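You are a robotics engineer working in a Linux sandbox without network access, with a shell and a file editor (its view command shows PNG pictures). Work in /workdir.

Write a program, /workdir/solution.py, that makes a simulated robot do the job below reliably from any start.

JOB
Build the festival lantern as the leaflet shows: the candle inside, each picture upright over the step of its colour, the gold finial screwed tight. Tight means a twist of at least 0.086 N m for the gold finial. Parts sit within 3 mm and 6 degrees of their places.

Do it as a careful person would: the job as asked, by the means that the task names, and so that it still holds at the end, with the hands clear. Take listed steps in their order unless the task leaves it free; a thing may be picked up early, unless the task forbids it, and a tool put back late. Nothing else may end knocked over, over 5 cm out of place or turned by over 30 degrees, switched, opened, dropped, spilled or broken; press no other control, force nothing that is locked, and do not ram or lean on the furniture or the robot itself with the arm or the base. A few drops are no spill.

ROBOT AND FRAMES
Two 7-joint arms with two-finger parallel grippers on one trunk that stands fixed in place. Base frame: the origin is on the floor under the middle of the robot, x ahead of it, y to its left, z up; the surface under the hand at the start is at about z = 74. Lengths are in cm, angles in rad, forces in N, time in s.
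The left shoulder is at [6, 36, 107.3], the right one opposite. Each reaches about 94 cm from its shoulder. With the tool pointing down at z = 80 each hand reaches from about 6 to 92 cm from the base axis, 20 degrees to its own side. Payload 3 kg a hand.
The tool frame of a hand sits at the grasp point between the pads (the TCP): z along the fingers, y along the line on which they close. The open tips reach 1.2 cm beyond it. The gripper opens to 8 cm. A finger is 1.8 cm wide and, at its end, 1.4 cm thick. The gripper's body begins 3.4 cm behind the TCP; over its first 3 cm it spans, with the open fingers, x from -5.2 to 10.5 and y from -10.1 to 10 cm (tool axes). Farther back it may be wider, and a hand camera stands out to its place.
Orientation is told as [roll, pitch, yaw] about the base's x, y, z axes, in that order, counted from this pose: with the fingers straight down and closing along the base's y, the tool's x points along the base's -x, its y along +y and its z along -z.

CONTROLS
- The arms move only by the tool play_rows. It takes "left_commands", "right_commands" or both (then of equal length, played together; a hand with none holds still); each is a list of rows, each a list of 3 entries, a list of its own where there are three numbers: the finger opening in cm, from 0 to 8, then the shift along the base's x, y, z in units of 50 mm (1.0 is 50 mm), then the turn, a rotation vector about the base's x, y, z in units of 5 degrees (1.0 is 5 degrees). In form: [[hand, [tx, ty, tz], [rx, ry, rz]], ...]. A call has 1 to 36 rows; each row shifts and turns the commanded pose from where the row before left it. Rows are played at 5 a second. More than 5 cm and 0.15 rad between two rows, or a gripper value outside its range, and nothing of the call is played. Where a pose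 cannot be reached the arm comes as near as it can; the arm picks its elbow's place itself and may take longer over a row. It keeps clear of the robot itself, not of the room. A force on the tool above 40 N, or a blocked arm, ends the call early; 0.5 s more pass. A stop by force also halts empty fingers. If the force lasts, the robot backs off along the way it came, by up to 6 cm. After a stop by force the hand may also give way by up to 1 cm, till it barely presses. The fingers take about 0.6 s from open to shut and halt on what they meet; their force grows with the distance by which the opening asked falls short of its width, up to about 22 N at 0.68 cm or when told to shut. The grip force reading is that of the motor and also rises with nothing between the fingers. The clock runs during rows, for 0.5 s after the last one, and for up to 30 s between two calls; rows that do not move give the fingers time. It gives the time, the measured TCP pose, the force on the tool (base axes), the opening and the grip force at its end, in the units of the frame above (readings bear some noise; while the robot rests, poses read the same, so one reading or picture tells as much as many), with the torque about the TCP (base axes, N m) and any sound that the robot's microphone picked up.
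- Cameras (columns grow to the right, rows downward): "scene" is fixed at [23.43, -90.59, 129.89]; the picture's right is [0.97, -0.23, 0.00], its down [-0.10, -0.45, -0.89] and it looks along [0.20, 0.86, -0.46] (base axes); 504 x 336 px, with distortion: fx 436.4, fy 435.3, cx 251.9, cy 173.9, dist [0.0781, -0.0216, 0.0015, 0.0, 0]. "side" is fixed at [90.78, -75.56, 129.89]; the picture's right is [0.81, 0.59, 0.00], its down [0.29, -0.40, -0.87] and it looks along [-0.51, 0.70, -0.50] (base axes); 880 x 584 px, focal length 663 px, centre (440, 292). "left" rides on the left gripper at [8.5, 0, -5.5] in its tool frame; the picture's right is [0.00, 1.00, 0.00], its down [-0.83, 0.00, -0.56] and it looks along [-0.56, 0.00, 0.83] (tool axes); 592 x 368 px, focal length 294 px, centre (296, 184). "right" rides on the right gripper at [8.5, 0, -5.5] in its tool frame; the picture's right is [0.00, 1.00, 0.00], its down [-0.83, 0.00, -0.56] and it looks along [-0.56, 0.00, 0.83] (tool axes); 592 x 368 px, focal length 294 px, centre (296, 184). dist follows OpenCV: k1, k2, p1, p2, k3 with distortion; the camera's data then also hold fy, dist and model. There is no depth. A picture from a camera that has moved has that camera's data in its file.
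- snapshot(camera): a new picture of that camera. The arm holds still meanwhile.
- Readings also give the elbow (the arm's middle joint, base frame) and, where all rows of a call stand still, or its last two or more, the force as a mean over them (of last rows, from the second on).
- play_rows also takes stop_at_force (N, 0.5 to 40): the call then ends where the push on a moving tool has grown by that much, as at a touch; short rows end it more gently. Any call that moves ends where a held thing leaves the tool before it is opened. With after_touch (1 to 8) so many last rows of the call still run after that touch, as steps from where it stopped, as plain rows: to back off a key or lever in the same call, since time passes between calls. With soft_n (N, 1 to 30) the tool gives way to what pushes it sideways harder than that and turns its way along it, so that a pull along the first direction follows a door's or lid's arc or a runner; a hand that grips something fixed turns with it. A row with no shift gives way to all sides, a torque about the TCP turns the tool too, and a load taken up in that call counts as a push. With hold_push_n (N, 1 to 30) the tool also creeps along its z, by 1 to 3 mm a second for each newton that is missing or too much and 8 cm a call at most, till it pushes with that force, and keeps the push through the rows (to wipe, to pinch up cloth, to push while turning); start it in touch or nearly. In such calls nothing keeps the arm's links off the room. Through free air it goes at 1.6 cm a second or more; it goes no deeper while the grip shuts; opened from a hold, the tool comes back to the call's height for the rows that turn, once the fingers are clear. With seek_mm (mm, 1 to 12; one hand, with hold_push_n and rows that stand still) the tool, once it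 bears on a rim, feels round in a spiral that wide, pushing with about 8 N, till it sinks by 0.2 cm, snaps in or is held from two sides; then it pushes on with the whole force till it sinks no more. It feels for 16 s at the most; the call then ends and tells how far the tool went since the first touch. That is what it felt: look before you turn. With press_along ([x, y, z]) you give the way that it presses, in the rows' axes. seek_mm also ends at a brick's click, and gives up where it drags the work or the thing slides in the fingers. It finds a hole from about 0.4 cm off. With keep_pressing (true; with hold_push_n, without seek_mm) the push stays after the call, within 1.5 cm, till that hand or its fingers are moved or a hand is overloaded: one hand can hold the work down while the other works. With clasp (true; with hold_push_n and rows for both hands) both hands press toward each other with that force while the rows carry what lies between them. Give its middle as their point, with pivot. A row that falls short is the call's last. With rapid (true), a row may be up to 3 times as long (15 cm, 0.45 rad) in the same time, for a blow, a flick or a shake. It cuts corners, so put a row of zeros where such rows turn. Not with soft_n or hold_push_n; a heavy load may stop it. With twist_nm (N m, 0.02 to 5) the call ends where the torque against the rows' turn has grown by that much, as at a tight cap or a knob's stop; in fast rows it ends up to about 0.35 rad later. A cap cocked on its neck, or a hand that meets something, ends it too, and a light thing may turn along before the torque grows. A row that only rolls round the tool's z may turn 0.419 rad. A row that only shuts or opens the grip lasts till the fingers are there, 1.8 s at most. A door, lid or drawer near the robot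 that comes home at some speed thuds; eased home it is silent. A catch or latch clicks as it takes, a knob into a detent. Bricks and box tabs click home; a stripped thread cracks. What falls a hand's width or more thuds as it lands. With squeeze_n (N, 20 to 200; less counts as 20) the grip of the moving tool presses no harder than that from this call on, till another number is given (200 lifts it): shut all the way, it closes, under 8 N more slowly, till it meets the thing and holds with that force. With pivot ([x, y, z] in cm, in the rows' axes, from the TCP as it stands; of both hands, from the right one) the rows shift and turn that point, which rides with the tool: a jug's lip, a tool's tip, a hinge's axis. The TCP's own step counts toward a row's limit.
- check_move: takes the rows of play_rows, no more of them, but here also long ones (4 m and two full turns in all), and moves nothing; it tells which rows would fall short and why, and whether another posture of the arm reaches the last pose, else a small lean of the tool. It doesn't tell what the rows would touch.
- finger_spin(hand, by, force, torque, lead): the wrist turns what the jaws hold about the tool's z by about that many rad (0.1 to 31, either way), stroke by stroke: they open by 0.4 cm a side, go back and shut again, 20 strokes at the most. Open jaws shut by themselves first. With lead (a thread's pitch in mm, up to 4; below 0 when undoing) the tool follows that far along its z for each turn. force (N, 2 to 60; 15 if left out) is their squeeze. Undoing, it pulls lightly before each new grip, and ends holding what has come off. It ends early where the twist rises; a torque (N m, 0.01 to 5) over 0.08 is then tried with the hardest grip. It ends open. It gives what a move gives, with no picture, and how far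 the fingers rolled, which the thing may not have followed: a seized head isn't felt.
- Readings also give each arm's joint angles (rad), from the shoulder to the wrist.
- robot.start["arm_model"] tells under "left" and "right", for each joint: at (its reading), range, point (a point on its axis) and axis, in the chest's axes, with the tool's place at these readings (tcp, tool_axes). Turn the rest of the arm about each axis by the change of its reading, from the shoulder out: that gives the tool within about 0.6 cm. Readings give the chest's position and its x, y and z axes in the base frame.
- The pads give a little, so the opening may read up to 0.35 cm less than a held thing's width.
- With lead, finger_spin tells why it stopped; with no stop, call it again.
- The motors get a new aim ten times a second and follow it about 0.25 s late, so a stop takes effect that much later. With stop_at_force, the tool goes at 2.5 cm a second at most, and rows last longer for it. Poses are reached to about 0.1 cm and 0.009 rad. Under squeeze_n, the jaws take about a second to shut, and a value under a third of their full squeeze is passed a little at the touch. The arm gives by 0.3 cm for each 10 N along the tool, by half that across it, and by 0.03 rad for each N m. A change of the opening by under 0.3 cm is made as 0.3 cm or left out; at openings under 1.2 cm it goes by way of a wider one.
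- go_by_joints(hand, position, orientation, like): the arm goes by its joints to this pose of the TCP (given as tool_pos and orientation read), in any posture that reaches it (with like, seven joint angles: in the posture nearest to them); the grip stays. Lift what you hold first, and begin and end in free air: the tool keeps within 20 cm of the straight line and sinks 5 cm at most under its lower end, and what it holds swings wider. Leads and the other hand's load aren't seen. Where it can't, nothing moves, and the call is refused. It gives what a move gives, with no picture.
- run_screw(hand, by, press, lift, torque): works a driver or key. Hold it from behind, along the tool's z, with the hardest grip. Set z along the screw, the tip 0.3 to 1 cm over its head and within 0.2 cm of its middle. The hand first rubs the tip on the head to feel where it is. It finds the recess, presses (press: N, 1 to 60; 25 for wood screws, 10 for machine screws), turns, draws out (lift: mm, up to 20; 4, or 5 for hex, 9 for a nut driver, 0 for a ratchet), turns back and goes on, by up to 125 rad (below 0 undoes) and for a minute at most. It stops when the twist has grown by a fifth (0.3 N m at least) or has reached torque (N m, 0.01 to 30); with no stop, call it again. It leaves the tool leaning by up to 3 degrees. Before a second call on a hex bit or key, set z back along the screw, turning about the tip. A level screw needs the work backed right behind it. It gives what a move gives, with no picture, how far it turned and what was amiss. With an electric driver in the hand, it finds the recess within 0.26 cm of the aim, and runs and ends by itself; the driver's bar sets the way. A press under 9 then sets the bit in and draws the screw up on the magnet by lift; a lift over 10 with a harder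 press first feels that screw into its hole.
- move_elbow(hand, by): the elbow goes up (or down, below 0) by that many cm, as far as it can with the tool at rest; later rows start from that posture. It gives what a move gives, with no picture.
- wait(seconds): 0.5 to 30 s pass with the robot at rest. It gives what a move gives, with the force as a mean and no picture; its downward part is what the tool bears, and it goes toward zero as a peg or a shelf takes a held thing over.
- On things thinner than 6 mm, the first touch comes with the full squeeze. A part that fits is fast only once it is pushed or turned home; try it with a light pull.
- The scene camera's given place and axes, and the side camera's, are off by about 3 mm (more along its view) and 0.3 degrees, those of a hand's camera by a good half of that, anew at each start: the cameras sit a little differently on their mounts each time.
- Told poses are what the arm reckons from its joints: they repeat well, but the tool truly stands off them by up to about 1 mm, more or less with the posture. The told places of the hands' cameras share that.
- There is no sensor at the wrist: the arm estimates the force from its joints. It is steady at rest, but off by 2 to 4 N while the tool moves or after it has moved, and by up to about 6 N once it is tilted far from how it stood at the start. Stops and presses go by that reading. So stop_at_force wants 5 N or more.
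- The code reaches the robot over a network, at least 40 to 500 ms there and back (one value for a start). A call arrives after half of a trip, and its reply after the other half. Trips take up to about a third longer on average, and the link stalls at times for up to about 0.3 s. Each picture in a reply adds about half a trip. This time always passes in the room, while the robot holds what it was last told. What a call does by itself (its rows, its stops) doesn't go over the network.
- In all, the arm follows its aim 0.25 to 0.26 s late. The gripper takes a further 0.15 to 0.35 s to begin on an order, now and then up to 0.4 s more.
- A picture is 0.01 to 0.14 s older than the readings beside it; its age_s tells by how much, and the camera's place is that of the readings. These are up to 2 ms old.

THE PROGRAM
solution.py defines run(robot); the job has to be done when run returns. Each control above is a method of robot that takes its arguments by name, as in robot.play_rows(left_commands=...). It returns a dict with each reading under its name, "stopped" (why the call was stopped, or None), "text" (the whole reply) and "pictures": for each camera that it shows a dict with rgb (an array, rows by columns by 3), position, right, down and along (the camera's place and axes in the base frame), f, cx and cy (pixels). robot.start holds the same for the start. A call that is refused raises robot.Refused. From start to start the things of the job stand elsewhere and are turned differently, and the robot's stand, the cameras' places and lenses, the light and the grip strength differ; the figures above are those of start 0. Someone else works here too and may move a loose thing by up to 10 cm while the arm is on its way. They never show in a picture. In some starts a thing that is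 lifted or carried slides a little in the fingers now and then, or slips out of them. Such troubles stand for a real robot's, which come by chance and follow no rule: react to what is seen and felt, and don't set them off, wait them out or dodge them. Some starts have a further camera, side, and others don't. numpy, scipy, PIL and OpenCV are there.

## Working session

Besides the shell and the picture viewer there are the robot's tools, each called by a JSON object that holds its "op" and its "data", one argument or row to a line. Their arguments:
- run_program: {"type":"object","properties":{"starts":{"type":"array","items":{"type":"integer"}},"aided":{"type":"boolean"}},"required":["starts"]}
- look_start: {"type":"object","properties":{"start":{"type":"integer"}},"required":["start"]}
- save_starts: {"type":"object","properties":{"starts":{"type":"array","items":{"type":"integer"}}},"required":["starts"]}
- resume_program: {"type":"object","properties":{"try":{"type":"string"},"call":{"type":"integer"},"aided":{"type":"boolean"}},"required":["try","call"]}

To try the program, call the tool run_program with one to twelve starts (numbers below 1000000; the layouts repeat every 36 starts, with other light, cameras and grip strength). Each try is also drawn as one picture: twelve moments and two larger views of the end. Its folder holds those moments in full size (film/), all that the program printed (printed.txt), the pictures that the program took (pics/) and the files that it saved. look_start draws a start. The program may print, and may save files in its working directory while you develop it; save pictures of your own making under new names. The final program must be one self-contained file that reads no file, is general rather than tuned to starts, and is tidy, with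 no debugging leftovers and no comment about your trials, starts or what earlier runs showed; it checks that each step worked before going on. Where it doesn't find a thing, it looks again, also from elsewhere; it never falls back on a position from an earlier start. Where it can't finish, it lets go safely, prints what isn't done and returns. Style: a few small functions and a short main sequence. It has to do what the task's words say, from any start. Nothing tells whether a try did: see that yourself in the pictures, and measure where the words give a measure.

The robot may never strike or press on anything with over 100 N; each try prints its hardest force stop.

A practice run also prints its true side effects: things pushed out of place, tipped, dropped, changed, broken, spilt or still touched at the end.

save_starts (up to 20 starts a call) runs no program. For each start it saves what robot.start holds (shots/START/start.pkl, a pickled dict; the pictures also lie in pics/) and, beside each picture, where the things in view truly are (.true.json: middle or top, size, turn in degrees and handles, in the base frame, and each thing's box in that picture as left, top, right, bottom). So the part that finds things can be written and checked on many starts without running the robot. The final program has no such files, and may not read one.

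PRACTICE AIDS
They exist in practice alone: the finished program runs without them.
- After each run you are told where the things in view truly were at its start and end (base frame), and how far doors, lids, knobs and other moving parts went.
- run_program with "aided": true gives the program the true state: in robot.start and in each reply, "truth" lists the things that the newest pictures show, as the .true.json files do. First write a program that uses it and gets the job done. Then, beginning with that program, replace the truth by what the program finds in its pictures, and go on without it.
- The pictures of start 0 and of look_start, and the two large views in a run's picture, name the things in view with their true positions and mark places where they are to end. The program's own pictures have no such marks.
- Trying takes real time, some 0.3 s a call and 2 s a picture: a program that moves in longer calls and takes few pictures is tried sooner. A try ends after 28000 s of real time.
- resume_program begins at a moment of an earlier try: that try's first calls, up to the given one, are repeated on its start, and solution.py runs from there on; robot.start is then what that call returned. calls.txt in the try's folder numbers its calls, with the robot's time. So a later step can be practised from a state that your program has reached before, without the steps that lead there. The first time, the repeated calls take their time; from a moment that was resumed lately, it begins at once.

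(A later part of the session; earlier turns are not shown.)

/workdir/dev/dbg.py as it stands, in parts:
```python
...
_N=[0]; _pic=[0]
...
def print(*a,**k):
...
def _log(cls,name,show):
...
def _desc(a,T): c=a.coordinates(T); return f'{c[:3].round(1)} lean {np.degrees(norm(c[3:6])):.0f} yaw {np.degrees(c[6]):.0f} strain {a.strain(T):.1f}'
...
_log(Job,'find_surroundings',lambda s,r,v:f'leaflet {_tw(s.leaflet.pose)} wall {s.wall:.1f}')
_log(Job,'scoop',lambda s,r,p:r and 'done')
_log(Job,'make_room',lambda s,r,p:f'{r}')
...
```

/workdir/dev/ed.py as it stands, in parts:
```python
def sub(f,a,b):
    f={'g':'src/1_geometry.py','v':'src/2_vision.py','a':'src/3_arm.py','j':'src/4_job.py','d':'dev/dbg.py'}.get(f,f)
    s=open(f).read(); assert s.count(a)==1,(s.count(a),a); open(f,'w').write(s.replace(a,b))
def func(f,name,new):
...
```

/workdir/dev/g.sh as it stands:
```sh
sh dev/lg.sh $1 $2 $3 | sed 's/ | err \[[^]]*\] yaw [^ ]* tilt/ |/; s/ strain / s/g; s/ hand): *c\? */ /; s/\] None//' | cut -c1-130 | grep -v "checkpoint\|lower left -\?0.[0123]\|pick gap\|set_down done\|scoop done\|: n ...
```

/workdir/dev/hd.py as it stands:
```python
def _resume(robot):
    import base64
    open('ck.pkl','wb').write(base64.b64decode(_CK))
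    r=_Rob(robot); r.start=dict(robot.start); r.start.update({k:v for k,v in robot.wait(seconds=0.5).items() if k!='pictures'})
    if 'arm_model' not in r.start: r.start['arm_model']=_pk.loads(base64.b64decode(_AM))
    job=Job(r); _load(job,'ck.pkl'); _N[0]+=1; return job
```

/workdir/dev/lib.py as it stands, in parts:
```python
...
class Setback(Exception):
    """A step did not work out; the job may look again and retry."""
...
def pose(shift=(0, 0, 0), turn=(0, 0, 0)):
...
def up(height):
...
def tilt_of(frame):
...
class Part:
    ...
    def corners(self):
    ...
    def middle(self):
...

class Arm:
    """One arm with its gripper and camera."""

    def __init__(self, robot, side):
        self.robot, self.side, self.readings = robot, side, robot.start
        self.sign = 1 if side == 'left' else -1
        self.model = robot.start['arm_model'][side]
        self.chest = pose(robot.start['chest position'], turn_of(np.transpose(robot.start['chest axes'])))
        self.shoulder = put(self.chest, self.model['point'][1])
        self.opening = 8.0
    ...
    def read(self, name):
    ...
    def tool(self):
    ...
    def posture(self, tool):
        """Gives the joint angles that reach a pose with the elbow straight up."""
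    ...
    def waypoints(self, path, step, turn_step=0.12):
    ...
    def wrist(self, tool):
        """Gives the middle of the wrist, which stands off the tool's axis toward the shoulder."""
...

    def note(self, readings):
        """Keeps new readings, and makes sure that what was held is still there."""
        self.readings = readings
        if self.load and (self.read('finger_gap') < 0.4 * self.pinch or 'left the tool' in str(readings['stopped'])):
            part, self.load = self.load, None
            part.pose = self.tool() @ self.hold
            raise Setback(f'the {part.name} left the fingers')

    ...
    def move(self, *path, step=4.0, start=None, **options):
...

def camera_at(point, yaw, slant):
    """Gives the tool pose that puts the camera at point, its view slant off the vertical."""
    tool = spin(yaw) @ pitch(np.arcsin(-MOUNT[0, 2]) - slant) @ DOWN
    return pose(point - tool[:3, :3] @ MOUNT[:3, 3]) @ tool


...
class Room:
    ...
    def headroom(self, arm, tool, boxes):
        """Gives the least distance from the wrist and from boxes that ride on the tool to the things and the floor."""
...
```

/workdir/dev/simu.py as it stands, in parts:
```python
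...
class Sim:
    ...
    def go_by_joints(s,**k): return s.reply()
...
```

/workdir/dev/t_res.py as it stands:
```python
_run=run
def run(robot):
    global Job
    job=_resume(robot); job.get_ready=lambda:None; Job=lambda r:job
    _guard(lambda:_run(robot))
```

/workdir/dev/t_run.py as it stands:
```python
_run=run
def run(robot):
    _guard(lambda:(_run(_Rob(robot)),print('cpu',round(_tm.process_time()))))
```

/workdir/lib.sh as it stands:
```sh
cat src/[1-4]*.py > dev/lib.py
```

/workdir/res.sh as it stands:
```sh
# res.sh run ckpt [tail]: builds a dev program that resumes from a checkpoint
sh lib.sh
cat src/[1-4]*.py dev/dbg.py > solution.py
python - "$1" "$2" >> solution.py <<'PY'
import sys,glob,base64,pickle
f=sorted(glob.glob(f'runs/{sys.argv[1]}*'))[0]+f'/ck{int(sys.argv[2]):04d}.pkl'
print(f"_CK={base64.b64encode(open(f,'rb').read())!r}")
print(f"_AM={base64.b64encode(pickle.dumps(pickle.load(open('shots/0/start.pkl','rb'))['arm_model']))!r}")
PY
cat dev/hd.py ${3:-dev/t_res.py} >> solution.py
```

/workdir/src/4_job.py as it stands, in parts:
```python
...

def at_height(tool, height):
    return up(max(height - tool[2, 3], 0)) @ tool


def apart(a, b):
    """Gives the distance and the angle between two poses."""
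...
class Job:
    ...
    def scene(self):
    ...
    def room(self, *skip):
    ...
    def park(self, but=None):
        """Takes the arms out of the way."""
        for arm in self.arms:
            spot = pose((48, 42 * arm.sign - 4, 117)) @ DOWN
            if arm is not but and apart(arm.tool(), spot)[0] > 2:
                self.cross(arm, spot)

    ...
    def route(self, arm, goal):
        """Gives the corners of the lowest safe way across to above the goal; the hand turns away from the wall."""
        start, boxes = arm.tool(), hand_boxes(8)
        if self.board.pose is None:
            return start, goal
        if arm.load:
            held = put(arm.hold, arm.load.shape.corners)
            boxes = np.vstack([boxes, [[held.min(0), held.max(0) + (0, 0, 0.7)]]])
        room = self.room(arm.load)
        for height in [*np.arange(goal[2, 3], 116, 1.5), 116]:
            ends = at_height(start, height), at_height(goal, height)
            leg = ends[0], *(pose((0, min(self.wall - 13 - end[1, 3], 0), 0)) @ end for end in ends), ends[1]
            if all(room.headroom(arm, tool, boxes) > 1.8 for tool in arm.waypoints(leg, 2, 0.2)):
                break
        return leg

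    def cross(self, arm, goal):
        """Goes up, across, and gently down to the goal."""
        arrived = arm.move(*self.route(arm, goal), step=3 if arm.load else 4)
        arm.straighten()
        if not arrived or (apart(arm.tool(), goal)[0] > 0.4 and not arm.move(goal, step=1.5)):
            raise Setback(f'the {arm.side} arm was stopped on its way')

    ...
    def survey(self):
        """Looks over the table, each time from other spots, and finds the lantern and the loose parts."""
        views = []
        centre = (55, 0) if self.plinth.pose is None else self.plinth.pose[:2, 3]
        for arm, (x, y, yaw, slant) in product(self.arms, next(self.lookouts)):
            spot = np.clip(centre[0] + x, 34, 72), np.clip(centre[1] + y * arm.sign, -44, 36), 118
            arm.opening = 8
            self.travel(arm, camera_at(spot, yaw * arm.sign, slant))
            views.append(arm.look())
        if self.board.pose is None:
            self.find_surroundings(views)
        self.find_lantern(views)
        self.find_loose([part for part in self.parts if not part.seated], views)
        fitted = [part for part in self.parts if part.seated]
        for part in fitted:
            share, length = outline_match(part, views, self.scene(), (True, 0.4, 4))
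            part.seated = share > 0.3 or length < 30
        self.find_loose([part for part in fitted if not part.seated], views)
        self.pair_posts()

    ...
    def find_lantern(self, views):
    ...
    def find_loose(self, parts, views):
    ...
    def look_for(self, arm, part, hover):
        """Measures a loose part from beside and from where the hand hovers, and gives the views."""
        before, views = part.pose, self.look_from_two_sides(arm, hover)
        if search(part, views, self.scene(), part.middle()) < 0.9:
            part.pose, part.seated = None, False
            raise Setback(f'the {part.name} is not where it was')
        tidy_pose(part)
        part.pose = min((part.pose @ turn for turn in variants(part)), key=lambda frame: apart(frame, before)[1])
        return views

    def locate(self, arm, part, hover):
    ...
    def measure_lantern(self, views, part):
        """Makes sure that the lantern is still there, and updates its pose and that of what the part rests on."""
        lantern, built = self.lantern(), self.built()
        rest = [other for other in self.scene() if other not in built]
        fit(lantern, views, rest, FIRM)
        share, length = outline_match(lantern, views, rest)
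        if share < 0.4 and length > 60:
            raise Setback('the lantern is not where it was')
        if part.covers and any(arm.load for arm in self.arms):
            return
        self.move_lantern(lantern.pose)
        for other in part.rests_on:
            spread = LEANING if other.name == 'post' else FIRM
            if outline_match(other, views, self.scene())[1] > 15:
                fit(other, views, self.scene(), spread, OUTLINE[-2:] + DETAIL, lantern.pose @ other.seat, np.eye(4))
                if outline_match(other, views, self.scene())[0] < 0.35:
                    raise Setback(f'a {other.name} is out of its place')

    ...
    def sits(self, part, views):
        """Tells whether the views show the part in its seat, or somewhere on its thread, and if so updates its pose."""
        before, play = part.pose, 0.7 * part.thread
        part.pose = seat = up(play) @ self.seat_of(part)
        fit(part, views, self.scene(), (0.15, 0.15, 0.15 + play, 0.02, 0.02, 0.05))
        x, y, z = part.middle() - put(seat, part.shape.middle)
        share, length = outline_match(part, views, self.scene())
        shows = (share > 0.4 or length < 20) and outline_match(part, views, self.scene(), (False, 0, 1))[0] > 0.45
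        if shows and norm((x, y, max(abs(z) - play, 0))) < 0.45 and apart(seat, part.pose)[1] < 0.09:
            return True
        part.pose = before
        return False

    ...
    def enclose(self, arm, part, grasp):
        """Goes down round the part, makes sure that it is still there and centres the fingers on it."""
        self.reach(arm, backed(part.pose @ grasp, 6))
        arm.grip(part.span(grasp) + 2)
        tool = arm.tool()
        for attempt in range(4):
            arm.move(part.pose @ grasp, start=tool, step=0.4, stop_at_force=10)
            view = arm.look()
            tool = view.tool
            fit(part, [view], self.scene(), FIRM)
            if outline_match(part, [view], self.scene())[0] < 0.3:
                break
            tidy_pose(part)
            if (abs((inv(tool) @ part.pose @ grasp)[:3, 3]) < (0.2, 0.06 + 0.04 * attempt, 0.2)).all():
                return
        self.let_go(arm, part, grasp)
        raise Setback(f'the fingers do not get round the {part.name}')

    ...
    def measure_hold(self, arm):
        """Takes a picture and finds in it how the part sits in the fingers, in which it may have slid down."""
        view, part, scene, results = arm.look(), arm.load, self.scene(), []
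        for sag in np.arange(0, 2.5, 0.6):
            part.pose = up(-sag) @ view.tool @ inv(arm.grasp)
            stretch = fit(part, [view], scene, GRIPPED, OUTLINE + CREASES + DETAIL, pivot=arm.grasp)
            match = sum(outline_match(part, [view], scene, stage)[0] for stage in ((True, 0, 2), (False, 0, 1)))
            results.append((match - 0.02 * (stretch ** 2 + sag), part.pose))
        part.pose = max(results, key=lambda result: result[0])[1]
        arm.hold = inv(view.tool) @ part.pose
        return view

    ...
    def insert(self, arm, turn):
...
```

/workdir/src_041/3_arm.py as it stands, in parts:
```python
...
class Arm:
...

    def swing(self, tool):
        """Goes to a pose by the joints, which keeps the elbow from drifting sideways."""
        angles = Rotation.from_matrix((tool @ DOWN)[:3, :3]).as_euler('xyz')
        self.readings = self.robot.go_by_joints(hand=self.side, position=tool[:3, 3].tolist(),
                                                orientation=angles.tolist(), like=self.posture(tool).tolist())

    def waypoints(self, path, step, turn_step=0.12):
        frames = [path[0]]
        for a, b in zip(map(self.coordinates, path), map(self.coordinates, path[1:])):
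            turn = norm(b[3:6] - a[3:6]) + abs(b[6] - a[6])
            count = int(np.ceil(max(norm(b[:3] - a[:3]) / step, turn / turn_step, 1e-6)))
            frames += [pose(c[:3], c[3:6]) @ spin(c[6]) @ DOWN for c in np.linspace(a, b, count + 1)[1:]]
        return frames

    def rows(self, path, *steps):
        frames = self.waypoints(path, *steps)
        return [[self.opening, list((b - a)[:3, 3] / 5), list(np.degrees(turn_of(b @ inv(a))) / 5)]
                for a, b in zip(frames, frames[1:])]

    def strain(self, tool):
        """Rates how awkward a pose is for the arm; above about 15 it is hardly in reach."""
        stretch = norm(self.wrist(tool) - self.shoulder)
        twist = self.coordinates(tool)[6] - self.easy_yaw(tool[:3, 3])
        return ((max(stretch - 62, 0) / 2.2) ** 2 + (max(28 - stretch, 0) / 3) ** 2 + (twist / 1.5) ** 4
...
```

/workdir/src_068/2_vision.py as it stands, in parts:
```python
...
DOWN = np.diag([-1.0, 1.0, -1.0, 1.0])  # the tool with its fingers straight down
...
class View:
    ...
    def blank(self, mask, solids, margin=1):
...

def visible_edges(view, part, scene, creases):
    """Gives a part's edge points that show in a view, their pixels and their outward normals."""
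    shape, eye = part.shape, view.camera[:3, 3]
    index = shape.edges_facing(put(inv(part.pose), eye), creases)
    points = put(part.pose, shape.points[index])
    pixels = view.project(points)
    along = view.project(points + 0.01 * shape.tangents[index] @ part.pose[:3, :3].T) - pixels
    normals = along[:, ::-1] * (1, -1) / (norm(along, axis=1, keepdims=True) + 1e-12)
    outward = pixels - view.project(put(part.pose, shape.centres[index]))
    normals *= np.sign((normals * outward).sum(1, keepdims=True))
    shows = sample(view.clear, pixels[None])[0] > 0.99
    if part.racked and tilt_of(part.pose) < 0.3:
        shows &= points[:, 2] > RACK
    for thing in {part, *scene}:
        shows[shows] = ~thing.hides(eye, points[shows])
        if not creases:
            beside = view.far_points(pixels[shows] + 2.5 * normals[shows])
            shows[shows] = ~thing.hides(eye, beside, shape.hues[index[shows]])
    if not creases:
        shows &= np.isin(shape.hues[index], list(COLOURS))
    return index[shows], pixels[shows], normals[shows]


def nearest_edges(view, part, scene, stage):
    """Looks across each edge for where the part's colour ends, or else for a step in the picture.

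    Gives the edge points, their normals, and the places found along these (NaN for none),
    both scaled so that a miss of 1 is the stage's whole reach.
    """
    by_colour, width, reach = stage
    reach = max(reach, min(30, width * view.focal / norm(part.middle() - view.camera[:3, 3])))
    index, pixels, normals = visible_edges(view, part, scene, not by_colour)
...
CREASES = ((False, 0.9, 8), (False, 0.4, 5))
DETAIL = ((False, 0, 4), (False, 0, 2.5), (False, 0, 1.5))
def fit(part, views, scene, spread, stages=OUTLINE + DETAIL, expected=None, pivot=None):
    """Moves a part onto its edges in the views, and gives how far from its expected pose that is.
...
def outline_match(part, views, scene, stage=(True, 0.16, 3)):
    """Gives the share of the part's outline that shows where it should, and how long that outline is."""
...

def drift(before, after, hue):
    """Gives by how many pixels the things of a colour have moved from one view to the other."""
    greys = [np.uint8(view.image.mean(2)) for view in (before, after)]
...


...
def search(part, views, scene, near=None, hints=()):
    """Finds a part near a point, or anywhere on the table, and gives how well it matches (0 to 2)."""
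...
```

```bash
cd /workdir && cat > /tmp/e.py <<'E'
import sys; sys.path.insert(0,'dev')
from ed import *
sub('v','''def drift(before''','''def edge_match(part, views, scene):
    """Gives the share of the part's edges that show where they should, whatever the colours behind them."""
    return outline_match(part, views, scene, (False, 0, 1))[0]


def drift(before''')
sub('j','''        if search(part, views, self.scene(), part.middle()) < 0.9:
            part.pose, part.seated = None, False
            raise Setback(f'the {part.name} is not where it was')
''','''        if search(part, views, self.scene(), part.middle()) < 0.9:
            part.pose = before
            fit(part, views, self.scene(), (0.3, 0.3, 0.35, 0.05, 0.05, 0.1), CREASES + DETAIL)
            if edge_match(part, views, self.scene()) < 0.65:
                part.pose, part.seated = None, False
                raise Setback(f'the {part.name} is not where it was')
''')
sub('j','''                if outline_match(other, views, self.scene())[0] < 0.35:
''','''                if outline_match(other, views, self.scene())[0] < 0.35 > edge_match(other, views, self.scene()) / 2:
''')
sub('j','''                if outline_match(other, views, self.scene())[0] < 0.35 > edge_match(other, views, self.scene()) / 2:
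''','''                if not shows(other, views, self.scene()):
''')
sub('v','''def drift(before''','''def shows(part, views, scene):
    return outline_match(part, views, scene)[0] > 0.33 or edge_match(part, views, scene) > 0.65


def drift(before''')
sub('j',"if outline_match(part, [view], self.scene())[0] < 0.3:","if not shows(part, [view], self.scene()):")
sub('j','''        shows = (share > 0.4 or length < 20) and outline_match(part, views, self.scene(), (False, 0, 1))[0] > 0.45
        if shows and norm''','''        there = (share > 0.4 or length < 20) and edge_match(part, views, self.scene()) > 0.45
        if there and norm''')
sub('j',"match = sum(outline_match(part, [view], scene, stage)[0] for stage in ((True, 0, 2), (False, 0, 1)))",
 "match = outline_match(part, [view], scene, (True, 0, 2))[0] + edge_match(part, [view], scene)")
s=open('src/2_vision.py').read()
a=s.index('def visible_edges'); b=s.index('def nearest_edges')
s=s[:a]+s[a:b].replace('shows[','seen[').replace('[shows]','[seen]').replace('shows =','seen =').replace('shows &=','seen &=')+s[b:]
open('src/2_vision.py','w').write(s)
sub('j','''        self.find_lantern(views)
        self.find_loose([part for part in self.parts if not part.seated], views)
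''','''        self.find_lantern(views)
        for view in views:
            view.blank(view.clear, [self.leaflet.corners()])  # its drawings look like the parts
        self.find_loose([part for part in self.parts if not part.seated], views)
''')
func('a','straighten','''
    def swing(self, tool):
        """Goes by the joints to a pose, with the elbow straight up and the wrist bent its usual way."""
        orientation = Rotation.from_matrix((tool @ DOWN)[:3, :3]).as_euler('xyz')
        with suppress(self.robot.Refused):
            self.note(self.robot.go_by_joints(hand=self.side, position=tool[:3, 3].tolist(),
                                              orientation=orientation.tolist(), like=self.posture(tool).tolist()))

    def straighten(self):
        """Brings the elbow back up, with the tool in its place, if it has drifted out to the side."""
        across = np.cross(self.wrist(self.tool()) - self.shoulder, (0, 0, 1))
        if abs((self.read('elbow') - self.shoulder) @ across) > 5 * norm(across) and not self.flipped():
            self.swing(self.tool())

    def flipped(self):
        return abs(self.read('joint angles')[4]) > 2

    def unwind(self):
        """Turns a wrist that has flipped over back, high above the table."""
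        if self.flipped():
            self.move(at_height(self.tool(), 113))
            self.swing(pose((46, 20 * self.sign, 115)) @ DOWN)
''')
sub('a','''    def note(self, readings):''','''    def may_flip(self, tool):
        """Tells whether the hand leans while it is so nearly in line with the forearm that the wrist may flip over."""
        way = self.wrist(tool) - self.shoulder
        stretch, heading = norm(way), way[:2] / norm(way[:2])
        corner = np.arccos(np.clip((stretch ** 2 + FOREARM ** 2 - UPPER_ARM ** 2) / (2 * stretch * FOREARM), -1, 1))
        bend = np.arctan2(-tool[2, 2], tool[:2, 2] @ heading) - (corner + CRANK - np.arcsin(way[2] / stretch))
        return bend < 0.25 and tilt_of(tool @ DOWN) > 0.1

    def note(self, readings):''')
sub('a','''class Arm:
''','''UPPER_ARM, FOREARM = 32.7, 39.3
CRANK = 0.21  # between the forearm's axis and the line from the elbow to the wrist


class Arm:
''')
sub('j','''def at_height(tool, height):
    return up(max(height - tool[2, 3], 0)) @ tool


''','')
sub('a','''def camera_at(''','''def at_height(tool, height):
    return up(max(height - tool[2, 3], 0)) @ tool


def camera_at(''')
sub('j','''            spot = pose((48, 42 * arm.sign - 4, 117)) @ DOWN
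''','''            arm.unwind()
            spot = pose((48, 42 * arm.sign - 4, 117)) @ DOWN
''')
sub('j',"if all(room.headroom(arm, tool, boxes) > 1.8 for tool in arm.waypoints(leg, 2, 0.2)):",
 "tools = arm.waypoints(leg, 2, 0.2)\n            if all(room.headroom(arm, tool, boxes) > 1.8 and not arm.may_flip(tool) for tool in tools):")
sub('d',"_log(Job,'scoop',","_uw=Arm.unwind\ndef _uw2(a):\n    if a.flipped(): print(f'[{_N[0]}] unwind',a.side,a.read('joint angles'),_desc(a,a.tool())); _uw(a); print(f'[{_N[0]}] unwound',a.read('joint angles'),_desc(a,a.tool()),a.read('wrist_force'))\nArm.unwind=_uw2\n_log(Job,'scoop',")
E
python /tmp/e.py; sh lib.sh; sed -n '/^def visible_edges/,/^def nearest/p' src/2_vision.py; python dev/h13.py
```

```text
def visible_edges(view, part, scene, creases):
    """Gives a part's edge points that show in a view, their pixels and their outward normals."""
    shape, eye = part.shape, view.camera[:3, 3]
    index = shape.edges_facing(put(inv(part.pose), eye), creases)
    points = put(part.pose, shape.points[index])
    pixels = view.project(points)
    along = view.project(points + 0.01 * shape.tangents[index] @ part.pose[:3, :3].T) - pixels
    normals = along[:, ::-1] * (1, -1) / (norm(along, axis=1, keepdims=True) + 1e-12)
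    outward = pixels - view.project(put(part.pose, shape.centres[index]))
    normals *= np.sign((normals * outward).sum(1, keepdims=True))
    seen = sample(view.clear, pixels[None])[0] > 0.99
    if part.racked and tilt_of(part.pose) < 0.3:
        seen &= points[:, 2] > RACK
    for thing in {part, *scene}:
        seen[seen] = ~thing.hides(eye, points[seen])
        if not creases:
            beside = view.far_points(pixels[seen] + 2.5 * normals[seen])
            seen[seen] = ~thing.hides(eye, beside, shape.hues[index[seen]])
    if not creases:
        seen &= np.isin(shape.hues[index], list(COLOURS))
    return index[seen], pixels[seen], normals[seen]


def nearest_edges(view, part, scene, stage):
left 61.94647167029049 [23.24  0.64 76.08  0.03 -0.8   0.   -3.1 ] [51.97 31.03 77.16 -0.37 -0.21  0.   -1.05]
[23.24  0.64 78.08  0.03 -0.8   0.   -3.1 ] [ 1.33  0.34 -0.    2.6  -1.57  0.78 -0.29] 4.4
[23.24  0.64 83.43  0.03 -0.8   0.   -3.1 ] [ 1.33  0.15  0.    2.67 -1.45  0.79 -0.45] 4.4
[23.24  0.64 88.78  0.03 -0.8   0.   -3.1 ] [ 1.34 -0.04  0.    2.72 -1.32  0.81 -0.63] 4.4
[23.24  0.64 94.13  0.03 -0.8   0.   -3.1 ] [ 1.36 -0.21 -0.    2.75 -1.18  0.87 -0.82] 4.5
[23.24  0.64 99.48  0.03 -0.8   0.   -3.1 ] [ 1.38 -0.35 -0.    2.74 -1.06  0.95 -0.98] 4.4
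[ 23.24   0.64 102.16   0.03  -0.8    0.    -3.1 ] [ 1.39 -0.42 -0.    2.73 -1.01  0.99 -1.06] 4.4
[ 25.63   3.17 102.16  -0.    -0.75   0.    -2.93] [ 1.26 -0.51 -0.    2.81 -1.01  0.87 -0.98] 4.3
[ 28.03   5.7  102.16  -0.04  -0.7    0.    -2.76] [ 1.11 -0.59 -0.    2.88 -0.99  0.74 -0.93] 5.2
[ 30.42   8.23 102.16  -0.07  -0.65   0.    -2.59] [ 0.94 -0.65 -0.    2.94 -0.94  0.6  -0.91] 6.5
[ 32.82  10.77 102.16  -0.1   -0.6    0.    -2.42] [ 0.78 -0.69 -0.    2.98 -0.83  0.46 -0.95] 9.5
[ 35.21  13.3  102.16  -0.14  -0.56   0.    -2.25] [ 0.64 -0.69 -0.    3.01 -0.65  0.36 -1.04] 11.6
[ 37.6   15.83 102.16  -0.17  -0.51   0.    -2.08] [ 0.54 -0.67 -0.    3.02 -0.39  0.29 -1.19] 8.2
[ 40.    18.36 102.16  -0.2   -0.46   0.    -1.9 ] [ 0.47 -0.64 -0.    3.   -0.09  0.28 -1.35] 5.1
[ 42.39  20.9  102.16  -0.24  -0.41   0.    -1.73] [ 0.4  -0.59  0.    2.95  0.18  0.31 -1.49] 3.1
[ 44.79  23.43 102.16  -0.27  -0.36   0.    -1.56] [ 0.32 -0.52  0.    2.87  0.38  0.39 -1.57] 1.6
[ 47.18  25.96 102.16  -0.31  -0.31   0.    -1.39] [ 0.22 -0.45  0.    2.78  0.5   0.48 -1.58] 1.2
[ 49.58  28.49 102.16  -0.34  -0.26   0.    -1.22] [ 0.12 -0.36  0.    2.68  0.56  0.59 -1.53] 1.2
[ 51.97  31.03 102.16  -0.37  -0.21   0.    -1.05] [ 0.03 -0.27 -0.    2.57  0.59  0.69 -1.45] 1.2
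[51.97 31.03 99.35 -0.37 -0.21  0.   -1.05] [ 0.04 -0.22 -0.    2.59  0.65  0.62 -1.51] 1.2
[51.97 31.03 93.72 -0.37 -0.21  0.   -1.05] [ 0.07 -0.08  0.    2.61  0.8   0.5  -1.67] 1.2
[51.97 31.03 88.1  -0.37 -0.21  0.   -1.05] [ 0.11  0.08  0.    2.58  1.02  0.41 -1.88] 1.2
[51.97 31.03 82.47 -0.37 -0.21  0.   -1.05] [ 0.13  0.25  0.    2.51  1.28  0.35 -2.13] 1.2
```

```bash
cd /workdir && sh res.sh 071_start78 377; sed -n 376,378p runs/071_start78/calls.txt
```

```text
376 622.4 s play_rows
377 622.5 s snapshot
378 626.9 s play_rows
```

{"op": "resume_program", "data": {
  "try": "071_start78",
  "call": 377
}}

```text
start 78: the program ran to its end; ended at 950 s after 91 calls; force stops 0; side effects: none; picture: runs/072_start78/film.png
truly, at the start (base frame, cm): lantern plinth middle [48.6, 2.0, 76.4], turned 105.0 degrees; battery candle middle [32.5, 1.3, 77.8], turned 178.0 degrees; lantern post middle [33.5, 36.3, 81.4], turned -90.0 degrees; lantern post middle [33.5, 30.3, 81.4], turned -90.0 degrees; lantern post middle [33.5, 24.3, 81.4], turned -90.0 degrees; lantern post middle [33.5, 18.3, 81.4], turned -90.0 degrees; yellow picture panel middle [32.5, -12.2, 80.4], turned 0.0 degrees; blue picture panel middle [32.5, -17.8, 80.4], turned 0.0 degrees; orange picture panel middle [32.5, -23.4, 80.4], turned 0.0 degrees; purple picture panel middle [32.5, -29.0, 80.4], turned 0.0 degrees; top frame middle [51.0, 21.6, 79.3], turned -90.0 degrees; large roof middle [49.9, -23.3, 76.7], turned -71.0 degrees; small roof middle [46.1, 41.4, 76.5], turned 48.0 degrees; gold finial middle [22.1, 0.5, 75.0], turned -114.0 degrees; lantern leaflet middle [75.3, 27.5, 87.3], turned -85.0 degrees; green craft board middle [42.5, 3.8,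 75.3], turned -90.0 degrees
truly, at the end (base frame, cm): lantern plinth middle [48.6, 2.0, 76.4], turned 104.0 degrees; battery candle middle [48.6, 2.0, 79.3], turned 177.0 degrees; lantern post middle [52.2, 8.1, 82.8], turned -165.0 degrees; lantern post middle [42.6, 5.7, 82.8], turned -167.0 degrees; lantern post middle [54.7, -1.6, 82.8], turned -167.0 degrees; lantern post middle [45.0, -4.1, 82.8], turned -76.0 degrees; yellow picture panel middle [53.5, 3.1, 82.8], turned 104.0 degrees; blue picture panel middle [47.4, 6.8, 82.8], turned 13.0 degrees; orange picture panel middle [43.8, 0.8, 82.8], turned 103.0 degrees; purple picture panel middle [49.9, -2.9, 82.8], turned 14.0 degrees; top frame middle [48.6, 2.0, 92.4], turned -76.0 degrees; large roof middle [48.7, 1.9, 91.1], turned 14.0 degrees; small roof middle [48.6, 2.0, 94.0], turned 14.0 degrees; gold finial middle [48.7, 2.0, 97.0], turned 55.0 degrees; yellow t-shirt middle [61.6, -46.2, 75.2], its own corners (two of the hem, then the upper outer ends) [[49.1, -39.1, 74.2], [50.4, -38.8, 75.2], [59.2, -47.2, 75.6], [59.7, -48.8, 74.5]], the middle of its top edge [51.8, -53.3, 74.9], 25% lying open
The lantern is built and the finial is tight.
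```

```bash
cd /workdir && sh dev/g.sh 072_start78 370 560 | head -30; sh res.sh 071_start78 449; sed -n 448,450p runs/071_start78/calls.txt
```

```text
[393] inspect finial at [22.0 0.6 75.1] tilt 112 slope 37
[395] plan finial: left take [23.2 0.7 76. ] lean 46 yaw -178 s4.4 give [52. 31. 77.2] lean 25 yaw -60 s1.2
[397] cross left short 0.0 0.0 elbow 15.8 [-10.4 19.7 130.3 ] at [18.5 -6.5 83. ] lean 46 yaw -177 s4.3
[410] lift gap 3.3
[423] inspect finial at [51.7 31.3 76.8] tilt 0 slope 90
[424] plan finial: left take [51.7 31.3 76.9] lean 0 yaw -58 s0.0 give [48.6 2.1 97.7] lean 0 yaw -76 s0.0
[450] confirm finial [-0.0 0.0 0.6 0.0 0.0 0. ]
[457] finger_spin None 19.0 7 [[48.7, 2.0, 97.3], [-0.5, -0.8, -0.7]]
[458] finger_spin None 15.7 6 [[48.8, 1.9, 97.1], [-0.2, -0.6, -0.6]]
[459] STOP the twist at the wrist rose to the torque asked for [
[459] finger_spin the twist at the wrist rose to the torque asked for 3.2 4 [[48.7, 1.9, 97.1], [-1.4, 1.5, 0.3]]
[466] confirm finial [-0.0 0.0 0.0 0.0 0.0 -0.0]
[466] tighten tight [-0.0 0.0 0.0 0.0 0.0 -0.0]
The lantern is built and the finial is tight.
448 798.0 s play_rows
449 799.6 s play_rows
450 801.5 s play_rows
```

{"op": "resume_program", "data": {
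  "try": "071_start78",
  "call": 449
}}

```text
start 78: the program ran to its end; ended at 1070 s after 60 calls; force stops 0; side effects: none; picture: runs/073_start78/film.png
truly, at the start (base frame, cm): lantern plinth middle [48.6, 2.0, 76.4], turned 105.0 degrees; battery candle middle [32.5, 1.3, 77.8], turned 178.0 degrees; lantern post middle [33.5, 36.3, 81.4], turned -90.0 degrees; lantern post middle [33.5, 30.3, 81.4], turned -90.0 degrees; lantern post middle [33.5, 24.3, 81.4], turned -90.0 degrees; lantern post middle [33.5, 18.3, 81.4], turned -90.0 degrees; yellow picture panel middle [32.5, -12.2, 80.4], turned 0.0 degrees; blue picture panel middle [32.5, -17.8, 80.4], turned 0.0 degrees; orange picture panel middle [32.5, -23.4, 80.4], turned 0.0 degrees; purple picture panel middle [32.5, -29.0, 80.4], turned 0.0 degrees; top frame middle [51.0, 21.6, 79.3], turned -90.0 degrees; large roof middle [49.9, -23.3, 76.7], turned -71.0 degrees; small roof middle [46.1, 41.4, 76.5], turned 48.0 degrees; gold finial middle [22.1, 0.5, 75.0], turned -114.0 degrees; lantern leaflet middle [75.3, 27.5, 87.3], turned -85.0 degrees; green craft board middle [42.5, 3.8, 75.3], turned -90.0 degrees
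truly, at the end (base frame, cm): lantern plinth middle [48.6, 2.0, 76.4], turned 104.0 degrees; lantern post middle [52.2, 8.1, 82.8], turned -166.0 degrees; lantern post middle [42.5, 5.6, 82.8], turned -166.0 degrees; lantern post middle [54.7, -1.6, 82.8], turned -166.0 degrees; lantern post middle [45.0, -4.1, 82.8], turned -76.0 degrees; yellow picture panel middle [53.5, 3.3, 82.8], turned 105.0 degrees; orange picture panel middle [43.7, 0.7, 82.8], turned 105.0 degrees; purple picture panel middle [49.8, -2.8, 82.8], turned 15.0 degrees; top frame middle [48.6, 2.0, 92.4], turned -76.0 degrees; large roof middle [48.6, 2.0, 91.1], turned 14.0 degrees; small roof middle [48.6, 2.1, 94.0], turned 14.0 degrees; gold finial middle [48.6, 2.0, 97.0], turned -126.0 degrees; yellow t-shirt middle [61.6, -46.2, 75.2], its own corners (two of the hem, then the upper outer ends) [[49.1, -39.1, 74.2], [50.4, -38.8, 75.2], [59.2, -47.2, 75.6], [59.7, -48.8, 74.5]], the middle of its top edge [51.8, -53.3, 74.9], 25% lying open
The lantern is built and the finial is tight.
```

```bash
cd /workdir; ls; wc -l src/*.py; awk 'length>120{print FILENAME": "FNR}' src/*.py; cat mk.sh; ls runs | tail -20
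```

```text
dev
lib.sh
log.txt
log1.txt
log2.txt
mk.sh
pics
res.sh
res2.sh
runs
shots
sol_064.py
solution.py
src
src_030
src_033
src_041
src_042
src_043
src_046
src_048
src_051
src_052
src_058
src_060
src_068
start0
  334 src/1_geometry.py
  381 src/2_vision.py
  238 src/3_arm.py
  922 src/4_job.py
 1875 total
cat src/[1-4]*.py dev/dbg.py ${1:-dev/t_run.py} > solution.py
sh lib.sh
069_start69
069_start70
069_start71
070_start60
071_start74
071_start76
071_start77
071_start78
071_start79
071_start81
071_start82
071_start83
071_start84
071_start86
071_start87
071_start88
072_start78
073_start78
sima
simb
```

```bash
cd /workdir; sh mk.sh; (OMP_NUM_THREADS=1 S=a timeout 200 python dev/simu.py 3 2>&1 | tail -15); cat src/[1-4]*.py > solution.py; python -m py_compile solution.py && echo compiled; python -m pyflakes solution.py 2>&1 | head; grep -n "open(\|pickle\|truth\|imwrite" solution.py | head
```

```text
The lantern is built and the finial is tight.
cpu 73
off seat: []
compiled
python3.13: No module named pyflakes
```

{"op": "run_program", "data": {
  "starts": [89,90]
}}

```text
start 89: the program ran to its end; ended at 875 s after 381 calls; force stops 0; side effects: none; picture: runs/074_start89/film.png
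truly, at the start (base frame, cm): lantern plinth middle [48.5, -1.2, 76.4], turned -90.0 degrees; battery candle middle [26.8, 15.0, 77.8], turned -103.0 degrees; lantern post middle [33.5, 31.3, 81.4], turned -90.0 degrees; lantern post middle [33.5, 25.3, 81.4], turned -90.0 degrees; lantern post middle [33.5, 19.3, 81.4], turned -90.0 degrees; lantern post middle [33.5, 13.3, 81.4], turned -90.0 degrees; yellow picture panel middle [32.5, -17.2, 80.4], turned 0.0 degrees; blue picture panel middle [32.5, -22.8, 80.4], turned 0.0 degrees; orange picture panel middle [32.5, -28.4, 80.4], turned 0.0 degrees; purple picture panel middle [32.5, -34.0, 80.4], turned 0.0 degrees; top frame middle [48.1, 16.1, 79.3], turned -76.0 degrees; large roof middle [52.2, -31.6, 76.7], turned 147.0 degrees; small roof middle [50.4, 34.9, 76.6], turned -85.0 degrees; gold finial middle [23.8, -5.3, 76.2], turned -112.0 degrees; lantern leaflet middle [79.8, 15.8, 87.3], turned -105.0 degrees; yellow t-shirt middle [61.6, -51.2, 75.2], its own corners (two of the hem, then the upper outer ends) [[49.1, -44.1, 74.2], [50.4, -43.8, 75.2], [59.2, -52.2, 75.6], [59.7, -53.8, 74.5]], the middle of its top edge [51.8, -58.3, 74.9], 25% lying open
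truly, at the end (base frame, cm): lantern plinth middle [48.5, -1.2, 76.4], turned -90.0 degrees; battery candle middle [48.5, -1.2, 79.3], turned -70.0 degrees; lantern post middle [53.5, 3.8, 82.8], turned -179.0 degrees; lantern post middle [43.5, 3.8, 82.8], turned 179.0 degrees; lantern post middle [53.5, -6.2, 82.8], turned -92.0 degrees; lantern post middle [43.5, -6.2, 82.8], turned -89.0 degrees; yellow picture panel middle [43.5, -1.2, 82.8], turned 90.0 degrees; blue picture panel middle [48.6, -6.2, 82.8], turned 180.0 degrees; orange picture panel middle [53.6, -1.3, 82.8], turned 90.0 degrees; purple picture panel middle [48.6, 3.8, 82.8], turned -1.0 degrees; top frame middle [48.5, -1.2, 92.4], turned -89.0 degrees; large roof middle [48.6, -1.3, 91.1], turned -179.0 degrees; small roof middle [48.6, -1.2, 94.0], turned -89.0 degrees; gold finial middle [48.5, -1.2, 97.0], turned -31.0 degrees; yellow t-shirt middle [61.6, -51.2, 75.2], its own corners (two of the hem, then the upper outer ends) [[49.1, -44.1, 74.2], [50.4, -43.8, 75.2], [59.2, -52.2, 75.6], [59.7, -53.8, 74.5]], the middle of its top edge [51.8, -58.3, 74.9], 25% lying open
The lantern is built and the finial is tight.

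start 90: the program ran to its end; ended at 807 s after 347 calls; force stops 0; side effects: none; picture: runs/074_start90/film.png
truly, at the start (base frame, cm): lantern plinth middle [57.0, 0.0, 76.4], turned -90.0 degrees; battery candle middle [39.4, 0.1, 77.8], turned 75.0 degrees; lantern post middle [41.8, 32.4, 81.4], turned -90.0 degrees; lantern post middle [41.8, 26.4, 81.4], turned -90.0 degrees; lantern post middle [41.9, 20.4, 81.4], turned -90.0 degrees; lantern post middle [41.9, 14.4, 81.4], turned -90.0 degrees; yellow picture panel middle [41.1, -16.1, 80.4], turned 0.0 degrees; blue picture panel middle [41.1, -21.7, 80.4], turned 0.0 degrees; orange picture panel middle [41.1, -27.3, 80.4], turned 0.0 degrees; purple picture panel middle [41.2, -32.9, 80.4], turned 0.0 degrees; top frame middle [53.3, 18.7, 79.3], turned -157.0 degrees; large roof middle [62.4, -22.6, 76.7], turned 79.0 degrees; small roof middle [61.1, 36.5, 76.6], turned 51.0 degrees; gold finial middle [38.7, -11.2, 76.8], turned -75.0 degrees; green craft board middle [51.0, 0.0, 75.3], turned -90.0 degrees; lantern leaflet middle [87.5, 27.1, 87.3], turned -96.0 degrees
truly, at the end (base frame, cm): lantern plinth middle [57.0, 0.0, 76.4], turned -90.0 degrees; battery candle middle [57.0, 0.0, 79.3], turned 122.0 degrees; lantern post middle [61.9, 5.0, 82.8], turned -88.0 degrees; lantern post middle [51.9, 5.0, 82.8], turned -92.0 degrees; lantern post middle [71.2, -4.2, 75.7], turned -66.0 degrees; lantern post middle [52.0, -5.0, 82.8], turned -90.0 degrees; yellow picture panel middle [41.1, -16.1, 80.4], turned 0.0 degrees; blue picture panel middle [41.1, -21.7, 80.4], turned 0.0 degrees; orange picture panel middle [74.8, 2.3, 75.3], turned -113.0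 degrees; purple picture panel middle [56.9, 4.9, 82.8], turned 1.0 degrees; top frame middle [53.3, 18.7, 79.3], turned -157.0 degrees; large roof middle [62.4, -22.6, 76.7], turned 79.0 degrees; small roof middle [61.1, 36.5, 76.6], turned 51.0 degrees; gold finial middle [38.7, -11.2, 76.8], turned -75.0 degrees
Setback: the orange panel left the fingers.
Setback: no hand can take the post.
Setback: no hand can take the post.
Setback: no hand can take the post.
Setback: no hand can take the post.
Setback: no hand can take the post.
Setback: the fingers do not get round the post.
Setback: no hand can take the post.
Setback: no hand can take the post.
Setback: no hand can take the post.
Setback: no hand can take the post.
Setback: no hand can take the post.
Not done: these parts are not in their places: post, orange panel, blue panel, yellow panel, top frame, large roof, small roof, finial.
Not done: the finial is not tight.
```

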